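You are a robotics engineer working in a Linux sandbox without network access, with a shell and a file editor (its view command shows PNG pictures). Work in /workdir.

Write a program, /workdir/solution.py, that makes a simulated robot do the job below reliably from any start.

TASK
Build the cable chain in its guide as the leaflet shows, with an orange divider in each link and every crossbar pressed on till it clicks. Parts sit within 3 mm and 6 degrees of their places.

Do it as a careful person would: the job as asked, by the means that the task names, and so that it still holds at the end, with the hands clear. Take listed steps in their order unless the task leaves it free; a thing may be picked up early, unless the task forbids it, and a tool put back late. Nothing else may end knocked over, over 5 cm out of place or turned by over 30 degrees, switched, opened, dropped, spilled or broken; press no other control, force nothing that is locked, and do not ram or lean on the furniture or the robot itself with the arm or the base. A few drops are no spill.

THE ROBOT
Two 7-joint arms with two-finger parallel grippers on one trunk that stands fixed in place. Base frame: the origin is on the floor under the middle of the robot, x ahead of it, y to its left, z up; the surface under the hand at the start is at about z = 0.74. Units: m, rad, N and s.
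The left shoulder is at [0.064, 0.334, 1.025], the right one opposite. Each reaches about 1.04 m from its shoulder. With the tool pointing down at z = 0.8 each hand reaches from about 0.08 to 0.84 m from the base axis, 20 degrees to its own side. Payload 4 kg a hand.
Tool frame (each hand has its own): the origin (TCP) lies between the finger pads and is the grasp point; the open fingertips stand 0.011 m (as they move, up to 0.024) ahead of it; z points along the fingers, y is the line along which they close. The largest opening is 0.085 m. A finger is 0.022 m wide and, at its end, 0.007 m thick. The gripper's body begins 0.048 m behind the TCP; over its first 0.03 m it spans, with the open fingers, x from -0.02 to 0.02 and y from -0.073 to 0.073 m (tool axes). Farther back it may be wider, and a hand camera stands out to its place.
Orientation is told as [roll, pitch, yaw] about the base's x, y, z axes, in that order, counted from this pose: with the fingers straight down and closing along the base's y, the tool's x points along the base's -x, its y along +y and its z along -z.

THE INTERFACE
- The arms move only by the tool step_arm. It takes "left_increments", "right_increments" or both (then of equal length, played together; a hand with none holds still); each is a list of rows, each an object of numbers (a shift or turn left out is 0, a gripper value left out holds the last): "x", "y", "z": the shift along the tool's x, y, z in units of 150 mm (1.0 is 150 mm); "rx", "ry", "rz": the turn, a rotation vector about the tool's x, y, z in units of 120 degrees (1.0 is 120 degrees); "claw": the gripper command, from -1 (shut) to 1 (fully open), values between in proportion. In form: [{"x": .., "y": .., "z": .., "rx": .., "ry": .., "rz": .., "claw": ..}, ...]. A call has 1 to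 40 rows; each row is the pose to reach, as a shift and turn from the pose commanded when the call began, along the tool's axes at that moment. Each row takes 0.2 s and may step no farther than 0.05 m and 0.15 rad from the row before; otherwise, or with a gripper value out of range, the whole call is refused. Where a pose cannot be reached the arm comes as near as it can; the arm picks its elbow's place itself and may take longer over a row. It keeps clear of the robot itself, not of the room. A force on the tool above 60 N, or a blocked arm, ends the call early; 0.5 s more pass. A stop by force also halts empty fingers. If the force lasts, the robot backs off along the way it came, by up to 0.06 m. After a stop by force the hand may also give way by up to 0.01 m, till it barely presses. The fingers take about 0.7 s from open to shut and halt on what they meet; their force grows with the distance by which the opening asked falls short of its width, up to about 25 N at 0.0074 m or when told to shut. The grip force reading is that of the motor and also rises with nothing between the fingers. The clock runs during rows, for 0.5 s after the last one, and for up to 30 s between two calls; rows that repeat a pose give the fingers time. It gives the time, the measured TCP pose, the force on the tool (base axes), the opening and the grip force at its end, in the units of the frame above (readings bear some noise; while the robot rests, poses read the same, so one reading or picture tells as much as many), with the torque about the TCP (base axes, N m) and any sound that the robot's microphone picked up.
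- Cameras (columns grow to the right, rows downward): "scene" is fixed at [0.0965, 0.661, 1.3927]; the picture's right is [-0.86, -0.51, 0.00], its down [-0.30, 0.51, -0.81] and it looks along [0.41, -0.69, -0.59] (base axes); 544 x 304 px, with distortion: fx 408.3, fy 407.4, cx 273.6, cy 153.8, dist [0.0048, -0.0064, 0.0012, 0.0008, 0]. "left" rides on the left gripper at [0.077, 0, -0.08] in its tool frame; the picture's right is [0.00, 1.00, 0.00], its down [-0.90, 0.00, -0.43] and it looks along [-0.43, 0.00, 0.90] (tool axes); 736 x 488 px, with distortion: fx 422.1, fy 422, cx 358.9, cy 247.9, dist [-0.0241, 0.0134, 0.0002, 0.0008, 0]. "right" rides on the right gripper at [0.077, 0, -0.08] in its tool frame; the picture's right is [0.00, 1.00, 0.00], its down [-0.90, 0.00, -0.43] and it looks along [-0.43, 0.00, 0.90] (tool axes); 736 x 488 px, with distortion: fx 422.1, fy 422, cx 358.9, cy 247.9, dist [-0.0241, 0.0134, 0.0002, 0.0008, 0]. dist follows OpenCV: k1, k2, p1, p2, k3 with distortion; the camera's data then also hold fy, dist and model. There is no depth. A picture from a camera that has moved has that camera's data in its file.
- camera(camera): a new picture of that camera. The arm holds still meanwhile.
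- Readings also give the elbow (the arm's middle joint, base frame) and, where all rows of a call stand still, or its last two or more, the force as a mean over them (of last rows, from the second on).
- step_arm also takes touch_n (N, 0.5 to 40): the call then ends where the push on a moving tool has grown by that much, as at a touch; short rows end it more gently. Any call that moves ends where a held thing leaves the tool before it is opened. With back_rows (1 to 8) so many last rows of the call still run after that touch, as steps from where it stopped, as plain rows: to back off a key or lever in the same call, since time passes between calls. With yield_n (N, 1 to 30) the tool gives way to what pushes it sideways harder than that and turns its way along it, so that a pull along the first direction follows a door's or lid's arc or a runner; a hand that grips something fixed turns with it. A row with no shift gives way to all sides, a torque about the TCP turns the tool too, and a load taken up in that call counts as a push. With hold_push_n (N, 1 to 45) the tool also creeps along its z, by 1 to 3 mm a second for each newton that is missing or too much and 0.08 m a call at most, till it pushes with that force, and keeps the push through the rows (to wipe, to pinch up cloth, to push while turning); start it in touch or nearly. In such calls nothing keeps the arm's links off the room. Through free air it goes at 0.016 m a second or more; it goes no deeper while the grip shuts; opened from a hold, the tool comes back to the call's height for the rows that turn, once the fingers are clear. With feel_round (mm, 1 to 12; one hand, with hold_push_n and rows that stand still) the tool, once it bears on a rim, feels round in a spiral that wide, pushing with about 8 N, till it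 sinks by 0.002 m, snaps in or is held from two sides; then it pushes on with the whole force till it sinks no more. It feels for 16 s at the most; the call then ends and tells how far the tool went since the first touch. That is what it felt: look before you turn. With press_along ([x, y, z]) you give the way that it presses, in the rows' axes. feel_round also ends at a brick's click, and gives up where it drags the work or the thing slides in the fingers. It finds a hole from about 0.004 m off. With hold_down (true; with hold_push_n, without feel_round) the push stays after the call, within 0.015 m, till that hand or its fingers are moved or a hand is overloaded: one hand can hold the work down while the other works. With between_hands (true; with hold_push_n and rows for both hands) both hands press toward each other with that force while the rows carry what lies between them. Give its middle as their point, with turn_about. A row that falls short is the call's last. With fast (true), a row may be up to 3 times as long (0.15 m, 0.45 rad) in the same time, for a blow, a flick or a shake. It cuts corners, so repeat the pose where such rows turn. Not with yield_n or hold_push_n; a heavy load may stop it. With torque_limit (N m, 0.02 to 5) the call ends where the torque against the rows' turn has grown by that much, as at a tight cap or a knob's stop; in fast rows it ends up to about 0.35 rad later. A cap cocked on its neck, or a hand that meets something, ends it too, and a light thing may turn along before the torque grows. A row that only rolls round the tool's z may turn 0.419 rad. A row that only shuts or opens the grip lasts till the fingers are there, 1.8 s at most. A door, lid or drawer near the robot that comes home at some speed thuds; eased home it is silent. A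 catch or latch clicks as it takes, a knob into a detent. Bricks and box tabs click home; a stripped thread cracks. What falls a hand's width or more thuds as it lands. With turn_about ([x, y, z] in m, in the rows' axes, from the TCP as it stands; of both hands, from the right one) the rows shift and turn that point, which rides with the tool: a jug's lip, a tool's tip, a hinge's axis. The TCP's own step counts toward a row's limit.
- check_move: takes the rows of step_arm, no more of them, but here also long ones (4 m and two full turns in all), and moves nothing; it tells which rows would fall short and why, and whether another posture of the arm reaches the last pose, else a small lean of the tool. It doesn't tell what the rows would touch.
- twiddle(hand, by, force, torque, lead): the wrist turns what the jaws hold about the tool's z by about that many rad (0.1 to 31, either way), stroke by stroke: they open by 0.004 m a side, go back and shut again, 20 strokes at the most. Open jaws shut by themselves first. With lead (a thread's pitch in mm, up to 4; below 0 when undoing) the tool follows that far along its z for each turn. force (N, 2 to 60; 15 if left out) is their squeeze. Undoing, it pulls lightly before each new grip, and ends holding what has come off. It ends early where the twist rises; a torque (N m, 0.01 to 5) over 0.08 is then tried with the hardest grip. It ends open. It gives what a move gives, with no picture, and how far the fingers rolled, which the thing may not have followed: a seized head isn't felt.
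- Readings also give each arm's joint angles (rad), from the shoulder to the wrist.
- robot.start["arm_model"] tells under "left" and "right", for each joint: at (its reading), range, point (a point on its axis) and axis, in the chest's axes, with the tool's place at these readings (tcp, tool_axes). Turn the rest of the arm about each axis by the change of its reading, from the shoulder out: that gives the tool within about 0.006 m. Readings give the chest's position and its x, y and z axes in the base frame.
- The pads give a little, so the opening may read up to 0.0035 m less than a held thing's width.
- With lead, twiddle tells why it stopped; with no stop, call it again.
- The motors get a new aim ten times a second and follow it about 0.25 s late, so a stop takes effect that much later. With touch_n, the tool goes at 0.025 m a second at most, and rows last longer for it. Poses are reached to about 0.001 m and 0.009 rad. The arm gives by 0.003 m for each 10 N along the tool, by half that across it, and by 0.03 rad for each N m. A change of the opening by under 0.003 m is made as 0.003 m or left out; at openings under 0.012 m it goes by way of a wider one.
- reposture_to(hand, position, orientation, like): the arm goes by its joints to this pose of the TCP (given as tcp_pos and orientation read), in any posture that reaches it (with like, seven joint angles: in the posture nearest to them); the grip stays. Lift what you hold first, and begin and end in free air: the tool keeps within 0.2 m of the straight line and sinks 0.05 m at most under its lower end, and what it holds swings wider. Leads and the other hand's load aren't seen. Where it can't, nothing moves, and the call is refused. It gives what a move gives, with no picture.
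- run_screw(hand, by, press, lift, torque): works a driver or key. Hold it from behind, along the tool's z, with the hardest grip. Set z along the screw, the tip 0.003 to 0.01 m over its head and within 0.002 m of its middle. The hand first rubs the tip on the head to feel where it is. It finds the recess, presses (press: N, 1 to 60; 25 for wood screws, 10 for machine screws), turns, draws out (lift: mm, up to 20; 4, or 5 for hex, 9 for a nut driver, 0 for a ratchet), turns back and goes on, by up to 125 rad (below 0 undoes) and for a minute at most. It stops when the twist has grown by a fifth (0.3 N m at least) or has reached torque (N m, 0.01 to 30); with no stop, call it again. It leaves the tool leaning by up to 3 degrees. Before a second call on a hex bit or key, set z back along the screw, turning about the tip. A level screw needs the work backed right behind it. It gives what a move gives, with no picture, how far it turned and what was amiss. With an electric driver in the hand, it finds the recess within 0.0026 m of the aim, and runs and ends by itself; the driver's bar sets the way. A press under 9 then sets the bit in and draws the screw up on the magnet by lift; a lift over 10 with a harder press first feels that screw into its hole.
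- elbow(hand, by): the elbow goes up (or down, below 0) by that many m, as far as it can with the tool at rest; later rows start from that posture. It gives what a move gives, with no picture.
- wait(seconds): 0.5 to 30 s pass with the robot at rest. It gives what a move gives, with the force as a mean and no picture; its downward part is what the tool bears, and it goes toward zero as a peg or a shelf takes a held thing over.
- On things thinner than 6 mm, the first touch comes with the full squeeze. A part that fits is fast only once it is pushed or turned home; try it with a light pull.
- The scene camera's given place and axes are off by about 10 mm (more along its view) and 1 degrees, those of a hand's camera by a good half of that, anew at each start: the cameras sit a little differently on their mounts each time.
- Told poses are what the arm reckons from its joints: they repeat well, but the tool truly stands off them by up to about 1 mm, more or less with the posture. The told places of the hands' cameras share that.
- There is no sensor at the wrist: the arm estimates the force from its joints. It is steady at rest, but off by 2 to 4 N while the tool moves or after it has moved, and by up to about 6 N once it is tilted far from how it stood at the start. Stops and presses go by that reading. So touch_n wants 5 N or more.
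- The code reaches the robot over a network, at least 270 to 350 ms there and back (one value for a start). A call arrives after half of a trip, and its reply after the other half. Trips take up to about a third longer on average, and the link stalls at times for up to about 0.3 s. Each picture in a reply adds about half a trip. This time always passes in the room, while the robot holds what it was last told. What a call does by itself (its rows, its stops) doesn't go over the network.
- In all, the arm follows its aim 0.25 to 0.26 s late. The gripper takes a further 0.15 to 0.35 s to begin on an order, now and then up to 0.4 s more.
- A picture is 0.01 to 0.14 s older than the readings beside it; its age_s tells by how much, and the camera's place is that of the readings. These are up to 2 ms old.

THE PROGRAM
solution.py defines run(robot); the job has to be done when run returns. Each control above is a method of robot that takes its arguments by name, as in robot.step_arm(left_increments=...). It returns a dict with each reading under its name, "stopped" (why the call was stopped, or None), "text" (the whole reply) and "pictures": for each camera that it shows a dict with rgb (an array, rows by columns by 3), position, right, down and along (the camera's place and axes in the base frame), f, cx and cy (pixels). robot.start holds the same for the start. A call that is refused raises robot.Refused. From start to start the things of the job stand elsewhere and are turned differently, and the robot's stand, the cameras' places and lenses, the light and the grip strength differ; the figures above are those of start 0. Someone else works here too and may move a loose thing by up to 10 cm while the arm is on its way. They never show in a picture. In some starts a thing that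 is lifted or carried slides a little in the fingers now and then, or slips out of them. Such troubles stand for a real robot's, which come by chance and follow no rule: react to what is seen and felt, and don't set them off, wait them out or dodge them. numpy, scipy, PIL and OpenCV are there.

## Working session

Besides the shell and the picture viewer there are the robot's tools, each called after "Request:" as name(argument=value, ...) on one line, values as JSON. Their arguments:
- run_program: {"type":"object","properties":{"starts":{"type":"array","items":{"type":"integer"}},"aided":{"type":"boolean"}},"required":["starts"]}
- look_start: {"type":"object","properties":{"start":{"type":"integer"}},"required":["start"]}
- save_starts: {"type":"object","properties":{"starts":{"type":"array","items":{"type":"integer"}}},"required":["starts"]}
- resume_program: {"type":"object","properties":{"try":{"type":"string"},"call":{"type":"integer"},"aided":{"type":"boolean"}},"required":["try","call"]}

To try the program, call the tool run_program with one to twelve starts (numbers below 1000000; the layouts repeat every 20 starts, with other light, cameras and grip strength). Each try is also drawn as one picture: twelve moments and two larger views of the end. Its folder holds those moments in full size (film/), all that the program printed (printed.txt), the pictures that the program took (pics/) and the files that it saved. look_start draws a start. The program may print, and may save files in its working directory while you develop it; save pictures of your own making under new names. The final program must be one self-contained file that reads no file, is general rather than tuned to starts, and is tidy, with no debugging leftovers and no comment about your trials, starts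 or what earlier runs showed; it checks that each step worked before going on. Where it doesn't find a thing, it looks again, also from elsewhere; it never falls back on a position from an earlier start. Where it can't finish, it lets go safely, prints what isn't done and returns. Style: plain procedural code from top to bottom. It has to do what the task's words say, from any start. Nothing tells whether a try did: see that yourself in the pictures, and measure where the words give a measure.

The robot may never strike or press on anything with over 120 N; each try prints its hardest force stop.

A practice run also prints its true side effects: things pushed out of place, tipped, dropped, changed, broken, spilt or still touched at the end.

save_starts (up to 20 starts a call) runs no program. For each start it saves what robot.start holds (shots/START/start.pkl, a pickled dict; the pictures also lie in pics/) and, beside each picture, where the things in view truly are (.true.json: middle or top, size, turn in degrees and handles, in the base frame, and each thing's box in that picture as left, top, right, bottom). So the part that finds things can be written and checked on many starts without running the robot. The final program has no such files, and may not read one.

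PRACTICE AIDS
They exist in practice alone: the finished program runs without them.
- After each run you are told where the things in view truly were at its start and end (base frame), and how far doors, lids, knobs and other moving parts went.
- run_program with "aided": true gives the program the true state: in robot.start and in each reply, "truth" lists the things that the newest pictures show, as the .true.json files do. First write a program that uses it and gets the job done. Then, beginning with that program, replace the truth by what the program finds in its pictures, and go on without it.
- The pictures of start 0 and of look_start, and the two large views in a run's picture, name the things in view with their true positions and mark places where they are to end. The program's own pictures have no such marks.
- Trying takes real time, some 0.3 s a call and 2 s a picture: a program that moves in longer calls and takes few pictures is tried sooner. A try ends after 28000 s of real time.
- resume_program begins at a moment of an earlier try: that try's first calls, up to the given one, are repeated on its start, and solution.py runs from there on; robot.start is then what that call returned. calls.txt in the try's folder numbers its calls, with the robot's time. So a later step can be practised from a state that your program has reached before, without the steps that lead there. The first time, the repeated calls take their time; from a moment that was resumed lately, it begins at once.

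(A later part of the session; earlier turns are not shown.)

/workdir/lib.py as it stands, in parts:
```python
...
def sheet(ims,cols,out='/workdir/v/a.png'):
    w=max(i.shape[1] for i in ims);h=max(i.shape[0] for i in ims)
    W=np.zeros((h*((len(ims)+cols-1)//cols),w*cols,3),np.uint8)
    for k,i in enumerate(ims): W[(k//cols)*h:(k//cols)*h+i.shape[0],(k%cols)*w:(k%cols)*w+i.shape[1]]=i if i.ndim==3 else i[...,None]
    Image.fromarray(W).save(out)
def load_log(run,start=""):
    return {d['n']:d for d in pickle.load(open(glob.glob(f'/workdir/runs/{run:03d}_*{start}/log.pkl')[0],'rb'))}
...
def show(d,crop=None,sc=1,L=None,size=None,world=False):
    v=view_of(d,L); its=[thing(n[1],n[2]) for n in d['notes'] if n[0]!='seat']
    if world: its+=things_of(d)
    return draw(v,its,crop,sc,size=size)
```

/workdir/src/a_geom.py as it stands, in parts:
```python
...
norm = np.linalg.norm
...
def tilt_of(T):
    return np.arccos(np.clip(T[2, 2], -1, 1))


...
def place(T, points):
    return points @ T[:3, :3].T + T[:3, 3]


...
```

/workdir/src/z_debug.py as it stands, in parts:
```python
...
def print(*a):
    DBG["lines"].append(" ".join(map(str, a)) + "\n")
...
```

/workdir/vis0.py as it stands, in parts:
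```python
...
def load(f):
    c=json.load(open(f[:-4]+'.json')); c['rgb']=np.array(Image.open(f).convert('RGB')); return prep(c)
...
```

```bash
cd /workdir && grep -n "" runs/025_start85/full.txt | sed -n '/divider at/,$p' | tail -n 90 | cut -c1-220
```

```text
60:== t709 divider at [ 0.68 -0.26] right lean -15 build
61:  #62 spot True [ 0.32  0.07 -0.01] 0.72
62:   feel 8 short 0.1 off [0.   0.15] F [0.3, -0.8, 1.0]  
63:  #63 held [-0.5  -0.42 -0.01  0.   -0.23  0.1 ] 0.72 0.004
64:   seat [-0.41 -0.85  1.25 -0.   -0.   -0.  ]
65:   feel 8 short 1.2 off [-0.12 -0.23] F [1.0, -0.6, 2.2]  
66:  #64 seated 0.77 [ 0.71  0.49  0.92 -0.03 -0.03 -0.45]
67:== t752 divider at [ 0.64 -0.27] right lean -15 build
68:  #65 spot True [0.01 0.31 0.04] 0.74
69:   feel 8 short -0.0 off [ 0.16 -0.13] F [-0.6, -0.8, 0.7]  
70:  #66 held [-0.03 -0.4  -0.02  0.   -0.22  0.12] 0.74 0.004
71:   seat [-0.72 -0.66  1.05 -0.   -0.   -0.  ]
72:   feel 8 short 1.6 off [ 0.29 -0.16] F [-1.1, -1.1, 2.3]  
73:  #67 seated 0.77 [ 0.72  0.33  0.86  0.36 -0.31 -0.35]
74:== t791 divider at [ 0.6  -0.27] right lean -8 build
75:  #68 spot True [-0.08  0.14 -0.02] 0.74
76:   feel 8 short -0.3 off [-0.28  0.23] F [1.5, -0.7, 1.3]  
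77:  #69 held [-0.29 -0.33 -0.02 -0.    0.05  0.12] 0.68 0.004
78:   seat [-0.83 -0.41  1.1  -0.   -0.   -0.  ]
79:   feel 8 short 1.6 off [0.59 0.37] F [0.6, -0.4, 3.7]  
80:  #70 seated 0.78 [ 1.25  0.34  1.31  0.19 -0.22  0.01]
81:== t830 divider at [ 0.56 -0.27] right lean 0 build
82:  #71 spot True [ 0.06  0.18 -0.03] 0.77
83:   feel 8 short -0.4 off [-0.46  0.01] F [1.2, -0.6, 0.2]  
84:  #72 held [ 0.1  -0.14 -0.03  0.    0.07  0.1 ] 0.74 0.004
85:   seat [-1.25 -0.17  1.11 -0.   -0.   -0.  ]
86:   feel 8 short 1.7 off [0.38 0.37] F [-1.2, -2.4, 3.2]  
87:  #73 seated 0.79 [ 2.01 -0.12  2.1  -0.18 -0.24 -0.18]
88:== t866 divider at [ 0.52 -0.27] right lean 0 build
89:  #74 spot True [ 0.13  0.47 -0.06] 0.77
90:   feel 8 short -0.2 off [-0.33  0.01] F [-0.1, -0.3, 0.7]  
91:  #75 held [ 0.51 -0.16 -0.05  0.   -0.12  0.09] 0.74 0.004
92:   seat [-1.54  0.14  1.   -0.   -0.   -0.  ]
93:   feel 8 short 2.4 off [0.31 0.16] F [-0.1, -0.1, 4.2]  
94:  #76 seated 0.77 [ 2.    0.18  3.08  0.03 -0.34 -0.47]
95:== t902 crossbar at [ 0.74 -0.19] right lean -15 build
96:  #77 spot True [ 0.39 -0.51  0.18] 0.91
97:   feel 8 short 7.7 off [0.02 1.49] F [1.0, -0.4, 2.3] stop 
98:crossbar 1: the fingers met something on the way down to the crossbar
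99:stock ends at 88 missing ['crossbar'] wall -0.485
100:  #88 anyhow crossbar 11v 0.80 [0.739, -0.126, 0.747] tilt 0 true off [-0.23  0.04  0.  ] tilt 0
101:  #88 anyhow crossbar 11v 0.17 [0.644, -0.178, 0.758] tilt 54 true off [-94.78 -52.18  11.04] tilt 0
102:  #92 anyhow crossbar 4v 0.90 [0.739, -0.125, 0.747] tilt 0 true off [-0.12  0.55  0.  ] tilt 0
103:== t1043 crossbar at [ 0.74 -0.13] right lean -15 build
104:  #93 spot True [ 0.09 -0.28 -0.03] 0.92
105:   feel 8 short 0.8 off [ 0.03 -0.28] F [0.5, -0.7, -0.7]  
106:  #94 held [ 0.11  0.06  0.98 -0.02 -0.51  0.03] 0.73 0.058
107:   seat [-0.2  -0.75  1.36 -0.   -0.   -0.  ]
108:   feel 8 short 5.1 off [0.34 0.42] F [-1.5, 0.2, 7.0]  
109:   feel 22 short 30.8 off [0.47 0.01] F [0.0, -0.7, 1.8] stop snap
110:== t1102 crossbar at [ 0.45 -0.29] right lean -7 build
111:  #95 spot True [0.56 0.75 0.2 ] 0.76
112:   feel 8 short -0.5 off [-0.34 -0.44] F [-0.4, -0.9, 0.2]  
113:  #96 held [0.36 0.07 0.43 0.16 0.04 0.24] 0.71 0.058
114:   seat [-0.48 -0.83  1.19 -0.   -0.   -0.  ]
115:   feel 8 short 3.3 off [0.08 0.64] F [-0.2, -1.3, 5.3]  
116:   feel 22 short 30.4 off [ 0.3  -0.26] F [-1.3, -0.3, 3.2] stop snap
117:== t1149 crossbar at [ 0.62 -0.35] right lean -8 build
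118:  #97 spot True [-0.02 -0.07  0.02] 0.77
119:   feel 8 short -0.5 off [ 0.2  -0.17] F [1.1, -0.2, 0.7]  
120:  #98 held [ 0.22 -0.05  0.87  0.09  0.33  0.13] 0.71 0.058
121:   seat [-0.96 -0.34  0.92 -0.   -0.   -0.  ]
122:   feel 8 short 3.9 off [0.08 0.26] F [-1.4, -2.2, 5.5]  
123:   feel 22 short 30.6 off [ 0.61 -0.23] F [-0.7, 0.6, 2.4] stop snap
124:== t1197 crossbar at [ 0.75 -0.4 ] right lean -8 build
125:  #99 spot True [ 1.34 -0.51 -0.21] 0.72
126:   feel 8 short -0.3 off [-0.44 -0.42] F [1.9, -0.7, -0.4]  
127:  #100 held [ 11.01  -0.78  -6.18  -0.06 -28.75   0.1 ] 0.56 0.058
128:   seat [-1.77 -0.27  0.78 -0.   -0.   -0.  ]
129:   feel 8 short 2.7 off [-1.61 -1.06] F [0.3, -1.4, 3.3]  
130:   feel 22 short 31.7 off [-1.18 -0.16] F [0.9, -1.2, 0.4] stop 
131:   feel 30 short 31.8 off [-0.48 -0.56] F [0.8, -1.6, 1.2] stop 
132:   feel 40 short 31.9 off [0.12 0.34] F [1.9, 0.4, 0.7] stop 
133:   feel 40 short 31.7 off [-1.48  0.04] F [0.6, -2.2, 4.0] stop 
134:crossbar 4: the crossbar does not click
135:the right arm was stopped: stopped in row 8 (right hand): the arm was blocked (upper arm on something outside); the commanded pose is now the measured one
136:the right arm was stopped: stopped in row 3 (right hand): the arm was blocked (upper arm on something outside); the commanded pose is now the measured one
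137:the right arm was stopped: stopped in row 3 (right hand): the arm was blocked (upper arm on something outside); the commanded pose is now the measured one
138:Stopped: the right hand cannot be taken out of the way.
139:Not done: crossbar 4, crossbar 5
```

View /workdir/runs/025_start85/film.png

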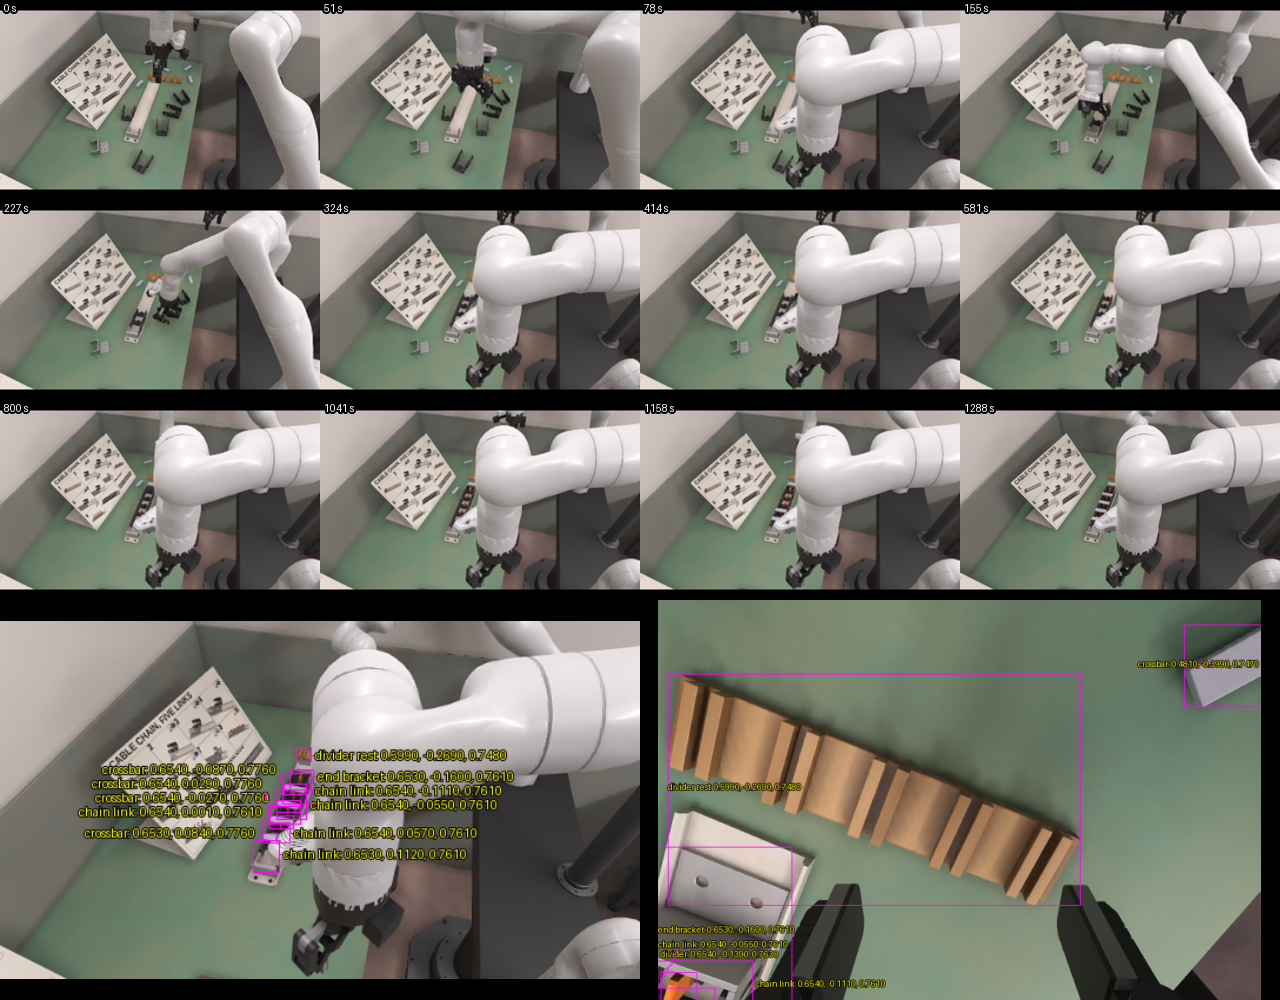

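```bash
cd /workdir && cat src/d_arm.py src/e_move.py lib.py
```

```text
# ---------------------------------------------------------------- arm model

def read_arm(start, hand):
    model = start["arm_model"][hand]
    chest = np.eye(4)
    chest[:3, :3] = np.array(start["chest axes"]).T
    chest[:3, 3] = start["chest position"]
    tool = np.eye(4)
    tool[:3, :3] = Rotation.from_matrix(np.array(model["tool_axes"]).T).as_matrix()
    tool[:3, 3] = model["tcp"]
    axes = np.array(model["axis"]) @ chest[:3, :3].T
    return {"at": np.array(model["at"]), "range": np.array(model["range"]),
            "axes": axes / norm(axes, axis=1)[:, None],
            "points": place(chest, np.array(model["point"])), "tool": chest @ tool}


def forward(arm, joints):
    """Tool pose, Jacobian and joint places for the given joint angles."""
    R, t = np.eye(3), np.zeros(3)
    axes, points = np.empty((7, 3)), np.empty((7, 3))
    for i, angle in enumerate(joints - arm["at"]):
        axes[i] = R @ arm["axes"][i]
        points[i] = R @ arm["points"][i] + t
        R = R @ cv2.Rodrigues(arm["axes"][i] * angle)[0]
        t = points[i] - R @ arm["points"][i]
    T = np.eye(4)
    T[:3] = R @ arm["tool"][:3]
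    T[:3, 3] += t
    return T, np.vstack([np.cross(axes, T[:3, 3] - points).T, axes.T]), points


def solve_joints(arm, joints, goal):
    """Nearest joint angles that put the tool at a close-by goal, or None."""
    for _ in range(6):
        T, J, _ = forward(arm, joints)
        error = np.r_[goal[:3, 3] - T[:3, 3], cv2.Rodrigues(goal[:3, :3] @ T[:3, :3].T)[0].ravel()]
        if norm(error) < 5e-4:
            return joints
        joints = joints + J.T @ np.linalg.solve(J @ J.T + 1e-6 * np.eye(6), error)
    return None


def paced(arm, joints, last, poses):
    """The poses, with more between them where a joint would turn fast, each with its joint angles or None."""
    waiting = list(poses)[::-1]
    while waiting:
        reached = solve_joints(arm, joints, waiting[-1])
        distance, angle = apart(last, waiting[-1])
        if (reached is None or np.abs(reached - joints)[:6].max() > 0.11) and distance + 0.3 * angle > 0.007:
            waiting.append(between(last, waiting[-1], 0.6 * distance + 1e-6, 0.6 * angle + 1e-6)[0])
        else:
            last, joints = waiting.pop(), joints if reached is None else reached
            yield last, reached


def swivelled(arm, joints, by):
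    """The posture with the same tool pose and the elbow swung so far round the shoulder-wrist line."""
    goal, _, points = forward(arm, joints)
    line = (points[5] - points[1]) / norm(points[5] - points[1])
    count = int(abs(by) / 0.04) + 1
    for _ in range(count):
        _, J, points = forward(arm, joints)
        free = np.linalg.svd(J)[2][-1]
        side = np.cross(line, points[3] - points[1])
        rate = (forward(arm, joints + 1e-3 * free)[2][3] - points[3]) @ side / (side @ side) / 1e-3
        joints = solve_joints(arm, joints + free * by / count / rate, goal)
        if joints is None:
            return None
    return joints


# ---------------------------------------------------------------- moving

class Trouble(Exception):
    """A step did not go as planned."""


def reading(cell, hand, name):
    return cell["reply"][f"{hand}_{name}"]


def joints_of(cell, hand):
    return np.array(reading(cell, hand, "joint angles"))


def measured(cell, hand):
    T = np.eye(4)
    T[:3, :3] = Rotation.from_euler("xyz", reading(cell, hand, "orientation")).as_matrix()
    T[:3, 3] = reading(cell, hand, "tcp_pos")
    return T @ TOOL_DOWN


def command(cell, name, **arguments):
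    """Calls one of the robot's controls and keeps its reply; gives why it was stopped, if it was."""
    try:
        cell["reply"] = getattr(cell["robot"], name)(**arguments)
    except cell["robot"].Refused as refusal:
        raise Trouble(f"a move was refused: {refusal}")
    cell["clicks"] += "snap" in str(cell["reply"].get("heard"))
    return cell["reply"]["stopped"]


def send(cell, hand, poses, opening=None, **options):
    """Plays the poses as rows and keeps track of the pose that the arm is left aiming at."""
    begin = cell["aim"][hand]
    rows = []
    for T in poses:
        local = inv(begin) @ T
        values = np.r_[local[:3, 3] / 0.15, turn_of(local) / np.radians(120)]
        rows.append(dict(zip(("x", "y", "z", "rx", "ry", "rz"), values.tolist())))
        if opening is not None:
            rows[-1]["claw"] = 2 * opening / WIDEST - 1
    stopped = command(cell, "step_arm", **{f"{hand}_increments": rows}, **options)
    now, aim = measured(cell, hand), poses[-1].copy()
    if stopped and "row's line" in stopped:
        line = aim[:3, 3] - begin[:3, 3]
        aim[:3, 3] = begin[:3, 3] + line * ((now[:3, 3] - begin[:3, 3]) @ line / max(line @ line, 1e-12))
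    elif stopped:
        aim = now
    cell["aim"][hand] = aim
    return stopped


def travel(cell, hand, poses, opening=None):
    """Follows poses through free air."""
    poses = [T for T, _ in paced(cell["arms"][hand], joints_of(cell, hand), cell["aim"][hand], poses)]
    for first in range(0, len(poses), 18):
        piece = poses[first:first + 18]
        if first + 18 >= len(poses):
            piece = piece + piece[-1:]
        stopped = send(cell, hand, piece, opening)
        if stopped:
            raise Trouble(f"the {hand} arm was stopped: {stopped}")
    if apart(measured(cell, hand), poses[-1])[0] > 0.008:
        cell["aim"][hand] = measured(cell, hand)
        raise Trouble(f"the {hand} arm fell short")


def set_posture(cell, hand, goal, joints):
    orientation = Rotation.from_matrix((goal @ TOOL_DOWN)[:3, :3]).as_euler("xyz")
    stopped = command(cell, "reposture_to", hand=hand, position=goal[:3, 3].tolist(),
                      orientation=orientation.tolist(), like=joints.tolist())
    cell["aim"][hand] = measured(cell, hand) if stopped else goal
    if stopped:
        raise Trouble(f"the {hand} arm was stopped: {stopped}")
import glob,pickle,time,json,sys
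exec(''.join(open(f).read() for f in sorted(glob.glob('/workdir/src/[a-y]*.py'))))
from PIL import Image
np.set_printoptions(precision=3,suppress=True,linewidth=200)
STARTS=[1,17,20,22,23,25,27,30,34,35,36,39]
def survey_data(s):
    return pickle.load(open(glob.glob(f'/workdir/runs/00[89]_start{s}/survey.pkl')[0],'rb'))
def survey_views(s):
    import os
    D=survey_data(s); f=f'/workdir/v/mount{s}.pkl'
    if not os.path.exists(f): pickle.dump({h:true_mount([make_view(v['pic'],0.085,MOUNT) for v in D if v['hand']==h]) for h in HANDS},open(f,'wb'))
    m=pickle.load(open(f,'rb'))
    return [make_view(v['pic'],0.085,m[v['hand']]) for v in D]
def truth_of(s):
    T={}
    L=[t for c in ('scene','left','right') for t in json.load(open(f'/workdir/shots/{s%20}/pics/000_{c}.true.json'))['things']]
    try: L+=[t for v in survey_data(s) for t in v['truth']]
    except Exception: pass
    N={'chain link':'link','end bracket':'end bracket','crossbar':'crossbar','divider rest':'rack','divider':'divider','chain leaflet':'leaflet'}
    for t in L:
        if t['name'] in N: T[(N[t['name']],tuple(np.round(t['centre'][:2],2)))]=t
    out=[]
    for k,t in T.items():
        P=flat(t['centre'][0],t['centre'][1],0.748 if k[0]=='divider' else 0.74,np.radians(t['yaw']))
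        if k[0]=='leaflet': P=P@frame((0,-0.0965,0))
        if not any(o['kind']==k[0] and apart(o['pose'],P)[0]<0.005 for o in out): out.append(thing(k[0],P))
    return out
def draw(view,items,crop=None,sc=1,others=None,col=(255,255,0),size=None):
    im=(255*np.clip(view['colour']*[0.35,0.5,0.38],0,1)**0.8).astype(np.uint8)
    pts=[project(view,it['pose'],*outline(view,it,items if others is None else others))[0] for it in items]
    if crop is None: crop=(0,0,im.shape[1],im.shape[0])
    if isinstance(crop,int):
        A=np.vstack(pts); crop=(max(0,int(A[:,0].min())-crop),max(0,int(A[:,1].min())-crop),int(A[:,0].max())+crop,int(A[:,1].max())+crop)
    im=im[crop[1]:crop[3],crop[0]:crop[2]]
    if size: sc=size/max(im.shape[:2])
    im=cv2.resize(im,None,fx=sc,fy=sc,interpolation=cv2.INTER_CUBIC)
    for uv in pts:
        for u,v in (uv-crop[:2]+0.5)*sc-0.5: cv2.circle(im,(int(round(u*16)),int(round(v*16))),12,col,-1,cv2.LINE_AA,4)
    return im[::-1,::-1]
def sheet(ims,cols,out='/workdir/v/a.png'):
    w=max(i.shape[1] for i in ims);h=max(i.shape[0] for i in ims)
    W=np.zeros((h*((len(ims)+cols-1)//cols),w*cols,3),np.uint8)
    for k,i in enumerate(ims): W[(k//cols)*h:(k//cols)*h+i.shape[0],(k%cols)*w:(k%cols)*w+i.shape[1]]=i if i.ndim==3 else i[...,None]
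    Image.fromarray(W).save(out)
def load_log(run,start=""):
    return {d['n']:d for d in pickle.load(open(glob.glob(f'/workdir/runs/{run:03d}_*{start}/log.pkl')[0],'rb'))}
def view_of(d,L=None):
    m=d['mount']
    if m is None: m=next(e['mount'] for e in L.values() if e['hand']==d['hand'] and e['mount'] is not None)
    return make_view(d['pic'],d['opening'],m)
def things_of(d):
    return [dict(thing(k,P),built=b) for k,P,b in d['things']]
def show(d,crop=None,sc=1,L=None,size=None,world=False):
    v=view_of(d,L); its=[thing(n[1],n[2]) for n in d['notes'] if n[0]!='seat']
    if world: its+=things_of(d)
    return draw(v,its,crop,sc,size=size)
```

```bash
cd /workdir && cat > t20.py <<'EOF'
from lib import *
run,s=sys.argv[1],sys.argv[2]
M=pickle.load(open(glob.glob(f'runs/0{run}_start{s}/moves.pkl')[0],'rb'))
for i,m in enumerate(M):
    if m['stopped'] and 'blocked' in m['stopped']:
        for k in range(max(0,i-4),i+1):
            e=M[k]; print(k,e['name'],round(e['t']),len(e['args'].get('right_increments',[])),'J',e['right'][0],'tcp',e['right'][1][:3,3],'elbow',e['right'][2],'L elbow',e['left'][2],(e['stopped'] or '')[:70])
        print()
EOF
python t20.py 25 85; python t20.py 25 93; grep -n "" runs/025_start93/full.txt | sed -n '/crossbar at/,$p' | cut -c1-200
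```

```text
366 step_arm 1267 2 J [ 0.637  1.504 -0.531  0.042  1.08   1.96  -2.115] tcp [ 0.651 -0.074  0.82 ] elbow [0.401, -0.0851, 1.0561] L elbow [0.1129, 0.351, 1.4421] 
367 step_arm 1269 1 J [ 0.628  1.494 -0.534  0.066  1.073  1.95  -2.126] tcp [ 0.651 -0.074  0.821] elbow [0.403, -0.088, 1.0604] L elbow [0.1129, 0.351, 1.4421] 
368 step_arm 1272 4 J [ 0.644  1.504 -0.529  0.019  1.077  1.969 -2.1  ] tcp [ 0.65  -0.071  0.825] elbow [0.3989, -0.083, 1.056] L elbow [0.1129, 0.351, 1.4421] 
369 step_arm 1276 18 J [ 0.143  1.026 -0.817  1.253  0.84   1.274 -2.601] tcp [ 0.573 -0.082  0.82 ] elbow [0.415, -0.2861, 1.2467] L elbow [0.1139, 0.3511, 1.4422] 
370 step_arm 1279 18 J [-0.311  0.911 -0.923  1.665  0.988  1.07  -2.093] tcp [ 0.555 -0.262  0.818] elbow [0.371, -0.438, 1.2871] L elbow [0.1139, 0.3511, 1.4422] stopped in row 8 (right hand): the arm was blocked (upper arm on somet

369 step_arm 1276 18 J [ 0.143  1.026 -0.817  1.253  0.84   1.274 -2.601] tcp [ 0.573 -0.082  0.82 ] elbow [0.415, -0.2861, 1.2467] L elbow [0.1139, 0.3511, 1.4422] 
370 step_arm 1279 18 J [-0.311  0.911 -0.923  1.665  0.988  1.07  -2.093] tcp [ 0.555 -0.262  0.818] elbow [0.371, -0.438, 1.2871] L elbow [0.1139, 0.3511, 1.4422] stopped in row 8 (right hand): the arm was blocked (upper arm on somet
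371 step_arm 1280 1 J [-0.304  0.902 -0.908  1.663  0.974  1.061 -2.084] tcp [ 0.555 -0.262  0.818] elbow [0.3702, -0.4348, 1.29] L elbow [0.1131, 0.3511, 1.442] 
372 step_arm 1281 3 J [-0.312  0.901 -0.929  1.662  0.977  1.079 -2.086] tcp [ 0.554 -0.262  0.823] elbow [0.368, -0.4381, 1.29] L elbow [0.1131, 0.3511, 1.442] 
373 step_arm 1283 18 J [-0.314  0.902 -0.92   1.642  0.962  1.084 -2.058] tcp [ 0.558 -0.265  0.824] elbow [0.369, -0.4389, 1.2889] L elbow [0.1141, 0.351, 1.442] stopped in row 3 (right hand): the arm was blocked (upper arm on somet

372 step_arm 1281 3 J [-0.312  0.901 -0.929  1.662  0.977  1.079 -2.086] tcp [ 0.554 -0.262  0.823] elbow [0.368, -0.4381, 1.29] L elbow [0.1131, 0.3511, 1.442] 
373 step_arm 1283 18 J [-0.314  0.902 -0.92   1.642  0.962  1.084 -2.058] tcp [ 0.558 -0.265  0.824] elbow [0.369, -0.4389, 1.2889] L elbow [0.1141, 0.351, 1.442] stopped in row 3 (right hand): the arm was blocked (upper arm on somet
374 step_arm 1284 1 J [-0.314  0.902 -0.92   1.642  0.962  1.084 -2.059] tcp [ 0.558 -0.265  0.824] elbow [0.369, -0.4389, 1.2889] L elbow [0.1129, 0.3511, 1.4422] 
375 step_arm 1285 3 J [-0.316  0.899 -0.925  1.641  0.951  1.091 -2.054] tcp [ 0.557 -0.264  0.827] elbow [0.3669, -0.4388, 1.291] L elbow [0.1129, 0.3511, 1.4422] 
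376 step_arm 1287 18 J [-0.293  0.878 -0.862  1.642  0.908  1.049 -2.026] tcp [ 0.556 -0.265  0.823] elbow [0.365, -0.4299, 1.2969] L elbow [0.1129, 0.3511, 1.4422] stopped in row 3 (right hand): the arm was blocked (upper arm on somet

313 step_arm 1034 6 J [ 0.316  0.813  0.785  1.655 -0.567  1.059 -2.414] tcp [ 0.513 -0.408  0.822] elbow [0.3561, -0.2409, 1.3108] L elbow [0.1139, 0.35, 1.4419] 
314 step_arm 1038 18 J [ 0.717  0.712  0.433  1.679 -0.201  0.838 -1.676] tcp [ 0.508 -0.16   0.822] elbow [0.2731, -0.1521, 1.3411] L elbow [0.1139, 0.35, 1.4419] 
315 step_arm 1043 18 J [ 0.168  0.698 -0.401  1.73   0.305  0.661  0.319] tcp [ 0.508 -0.1    0.822] elbow [0.3261, -0.2913, 1.3492] L elbow [0.1139, 0.35, 1.4419] 
316 step_arm 1046 11 J [ 0.075  0.935 -0.574  1.286  0.408  0.986  0.916] tcp [ 0.603 -0.086  0.821] elbow [0.3958, -0.3109, 1.277] L elbow [0.1139, 0.35, 1.4419] 
317 step_arm 1049 6 J [-0.279  1.044 -0.84   1.435  0.253  0.75   1.211] tcp [ 0.604 -0.09   0.821] elbow [0.405, -0.437, 1.2411] L elbow [0.1139, 0.35, 1.4419] stopped in row 6 (right hand): the arm was blocked (upper arm on somet

88:== t716 crossbar at [ 0.71 -0.14] right lean -8 build
89:  #61 spot True [-0.13 -0.85 -0.33] 0.75
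90:   feel 8 short -0.5 off [0.29 0.34] F [-0.8, 1.8, -2.2]  
91:crossbar 1: the crossbar is not in the fingers
92:stock ends at 72 missing ['crossbar'] wall -0.485
93:  #72 anyhow crossbar 11v 0.79 [0.761, -0.228, 0.747] tilt 0 true off [0.59 0.18 0.  ] tilt 0
94:  #72 anyhow crossbar 11v 0.22 [0.602, -0.181, 0.757] tilt 67 true off [-157.97   47.48   10.34] tilt 0
95:  #76 anyhow crossbar 4v 0.87 [0.76, -0.228, 0.747] tilt 0 true off [0.19 0.24 0.  ] tilt 0
96:== t866 crossbar at [ 0.76 -0.23] right lean -7 build
97:  #77 spot True [-0.02 -0.01 -0.09] 0.73
98:   feel 8 short 0.1 off [-0.29  0.14] F [0.0, -1.3, -2.4]  
99:  #78 held [ 0.39  0.02 -0.14  0.02  0.19  0.01] 0.65 0.0579
100:   seat [0.04 1.51 0.15 0.   0.   0.  ]
101:   feel 8 short 4.1 off [0.28 0.88] F [-3.9, 2.2, 4.2]  
102:   feel 22 short 30.8 off [-0.11  0.32] F [-1.2, 1.2, -1.7] stop snap
103:== t916 crossbar at [ 0.78 -0.37] right lean -15 build
104:  #79 spot True [ 0.05 -0.27  0.3 ] 0.89
105:   feel 8 short -0.6 off [ 0.19 -0.32] F [-2.5, 2.9, -2.3]  
106:  #80 held [-0.05  0.04  0.7   0.08  0.51 -0.17] 0.71 0.0579
107:   seat [0.06 2.01 0.42 0.   0.   0.  ]
108:   feel 8 short 4.8 off [-0.17  0.3 ] F [-3.2, 0.9, 3.3]  
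109:   feel 22 short 30.9 off [0.2  0.02] F [-0.9, 0.5, -3.4] stop snap
110:== t959 crossbar at [ 0.69 -0.38] right lean 0 build
111:  #81 spot True [-0.32 -0.17 -0.06] 0.77
112:   feel 8 short -0.4 off [-0.11  0.02] F [-0.2, 1.0, 0.3]  
113:  #82 held [ 0.94 -0.06  0.48  0.04 -0.05  0.07] 0.59 0.0579
114:   seat [-0.05  1.89  0.48  0.    0.    0.  ]
115:   feel 8 short 3.2 off [0.59 0.14] F [-3.2, 0.9, 2.2]  
116:   feel 22 short 29.9 off [0.32 0.27] F [-1.9, 1.1, -1.3] stop snap
117:== t1014 crossbar at [ 0.51 -0.41] right lean -8 build
118:  #83 spot True [-0.05 -0.04 -0.03] 0.81
119:   feel 8 short -0.4 off [-0.26 -0.58] F [-0.8, 0.9, 0.1]  
120:  #84 held [  8.     0.08  -3.02   0.   -27.56   0.05] 0.72 0.0579
121:   seat [0.21 2.29 0.06 0.   0.   0.  ]
122:crossbar 4: the right arm was stopped: stopped in row 6 (right hand): the arm was blocked (upper arm on something outside); the commanded pose is now the measured one
123:   feel 7 short 3.4 off [ 0.84 -1.28] F [0.8, 1.3, -2.3] stop 
124:stock ends at 95 missing ['crossbar'] wall -0.485
125:  #95 anyhow crossbar 11v 0.90 [0.512, -0.409, 0.747] tilt 0 true off [ 0.14 -0.18  0.  ] tilt 0
126:  #95 anyhow crossbar 11v 0.18 [0.604, -0.182, 0.756] tilt 157 true off [   0.4  -153.94  -20.26] tilt 0
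127:  #99 anyhow crossbar 4v 0.89 [0.512, -0.409, 0.747] tilt 0 true off [ 0.05 -0.25  0.  ] tilt 0
128:== t1206 crossbar at [ 0.51 -0.41] right lean 15 build
129:  #100 spot True [-0.01 -0.1  -0.05] 0.76
130:   feel 8 short -0.3 off [-0.27 -0.13] F [-1.3, 2.6, -3.2]  
131:  #101 held [ 0.37  0.15  0.06  0.07 -1.12  0.06] 0.59 0.0579
132:   seat [-0.21  2.24  0.25  0.    0.    0.  ]
133:   feel 8 short 4.9 off [ 0.22 -0.06] F [-1.7, 0.4, -2.5] stop 
134:   feel 22 short 31.4 off [-0.03 -0.38] F [-0.3, 2.3, -1.3] stop snap
135:== t1256 crossbar at [ 0.59 -0.43] right lean 8 move w18 tilt 0>0 lean>8 to [ 0.46 -0.07]
136:  #102 spot True [-0.03  0.1   0.03] 0.87
137:   feel 8 short -0.5 off [-0.34  0.12] F [-1.4, 3.2, -3.6]  
138:   grip 0.0179
139:   feel 7 short 3.2 off [-0.2  -0.07] F [-3.7, 0.8, 5.4]  
140:== t1295 crossbar at [ 0.46 -0.07] right lean 0 build
141:  #103 spot True [-0.29 -0.15 -0.17] 0.73
142:   feel 8 short -0.5 off [-0.15 -0.45] F [-0.4, 1.5, 0.4]  
143:crossbar 5: the right arm was stopped: stopped in row 13 (right hand): the held thing left the tool; the commanded pose is now the measured one
144:stock ends at 114 missing ['crossbar'] wall -0.485
145:  #114 anyhow crossbar 11v 0.79 [0.506, -0.144, 0.748] tilt 12 true off [0.45 0.23 1.36] tilt 0
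146:  #114 anyhow crossbar 11v 0.16 [0.601, -0.182, 0.762] tilt 79 true off [ -3.2  -98.06 -14.29] tilt 0
147:  #118 anyhow crossbar 4v 0.86 [0.506, -0.144, 0.747] tilt 0 true off [ 0.48 -0.36  0.  ] tilt 0
148:== t1453 crossbar at [ 0.51 -0.14] right lean -0 build
149:  #119 spot True [-0.09  0.18 -0.06] 0.75
150:   feel 8 short 0.0 off [-0.08 -0.38] F [-1.1, 3.7, -2.2]  
151:  #120 held [-0.63  0.05 -0.19  0.07  0.26 -0.05] 0.57 0.0579
152:   seat [0.38 2.32 0.44 0.   0.   0.  ]
153:   feel 8 short 2.8 off [0.19 0.17] F [-3.2, 3.2, 2.1]  
154:   feel 22 short 30.0 off [-0.55 -0.13] F [-3.1, 2.2, 1.0] stop snap
155:The chain is built.
```

```bash
cd /workdir && cat > t21.py <<'EOF'
from lib import *
ims=[]
for s,n in ((85,100),(93,84)):
    L=load_log(25,s); d=L[n]
    note=[x for x in d['notes'] if x[0]=='held'][0]
    c=place(note[2],np.array([0,0,0.007]))
    for t in d['truth']:
        if t['name']=='crossbar' and norm(np.array(t['centre'])-c)<0.03: print(s,(c-t['centre'])*1000,t, np.degrees(tilt_of(note[2])))
    ims.append(show(d,crop=60,size=600))
sheet(ims,2)
EOF
python t21.py; sed -n 1,200p src/b_shape.py | sed -n '/def crossbar/,/^def /p;/"crossbar"/p'
```

```text
85 [ 0.674  9.09  -7.734] {'name': 'crossbar', 'centre': [0.653, -0.084, 0.803], 'size': [0.018, 0.058, 0.014], 'yaw': -90.0, 'tilt': 0, 'foot_top_z': [0.796, 0.81]} 28.843836848038606
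93 [ 0.592 -4.537 -3.807] {'name': 'crossbar', 'centre': [0.602, -0.085, 0.802], 'size': [0.018, 0.058, 0.014], 'yaw': 90.0, 'tilt': 0, 'foot_top_z': [0.795, 0.809]} 27.82226937901942
    "crossbar": make_shape(
```

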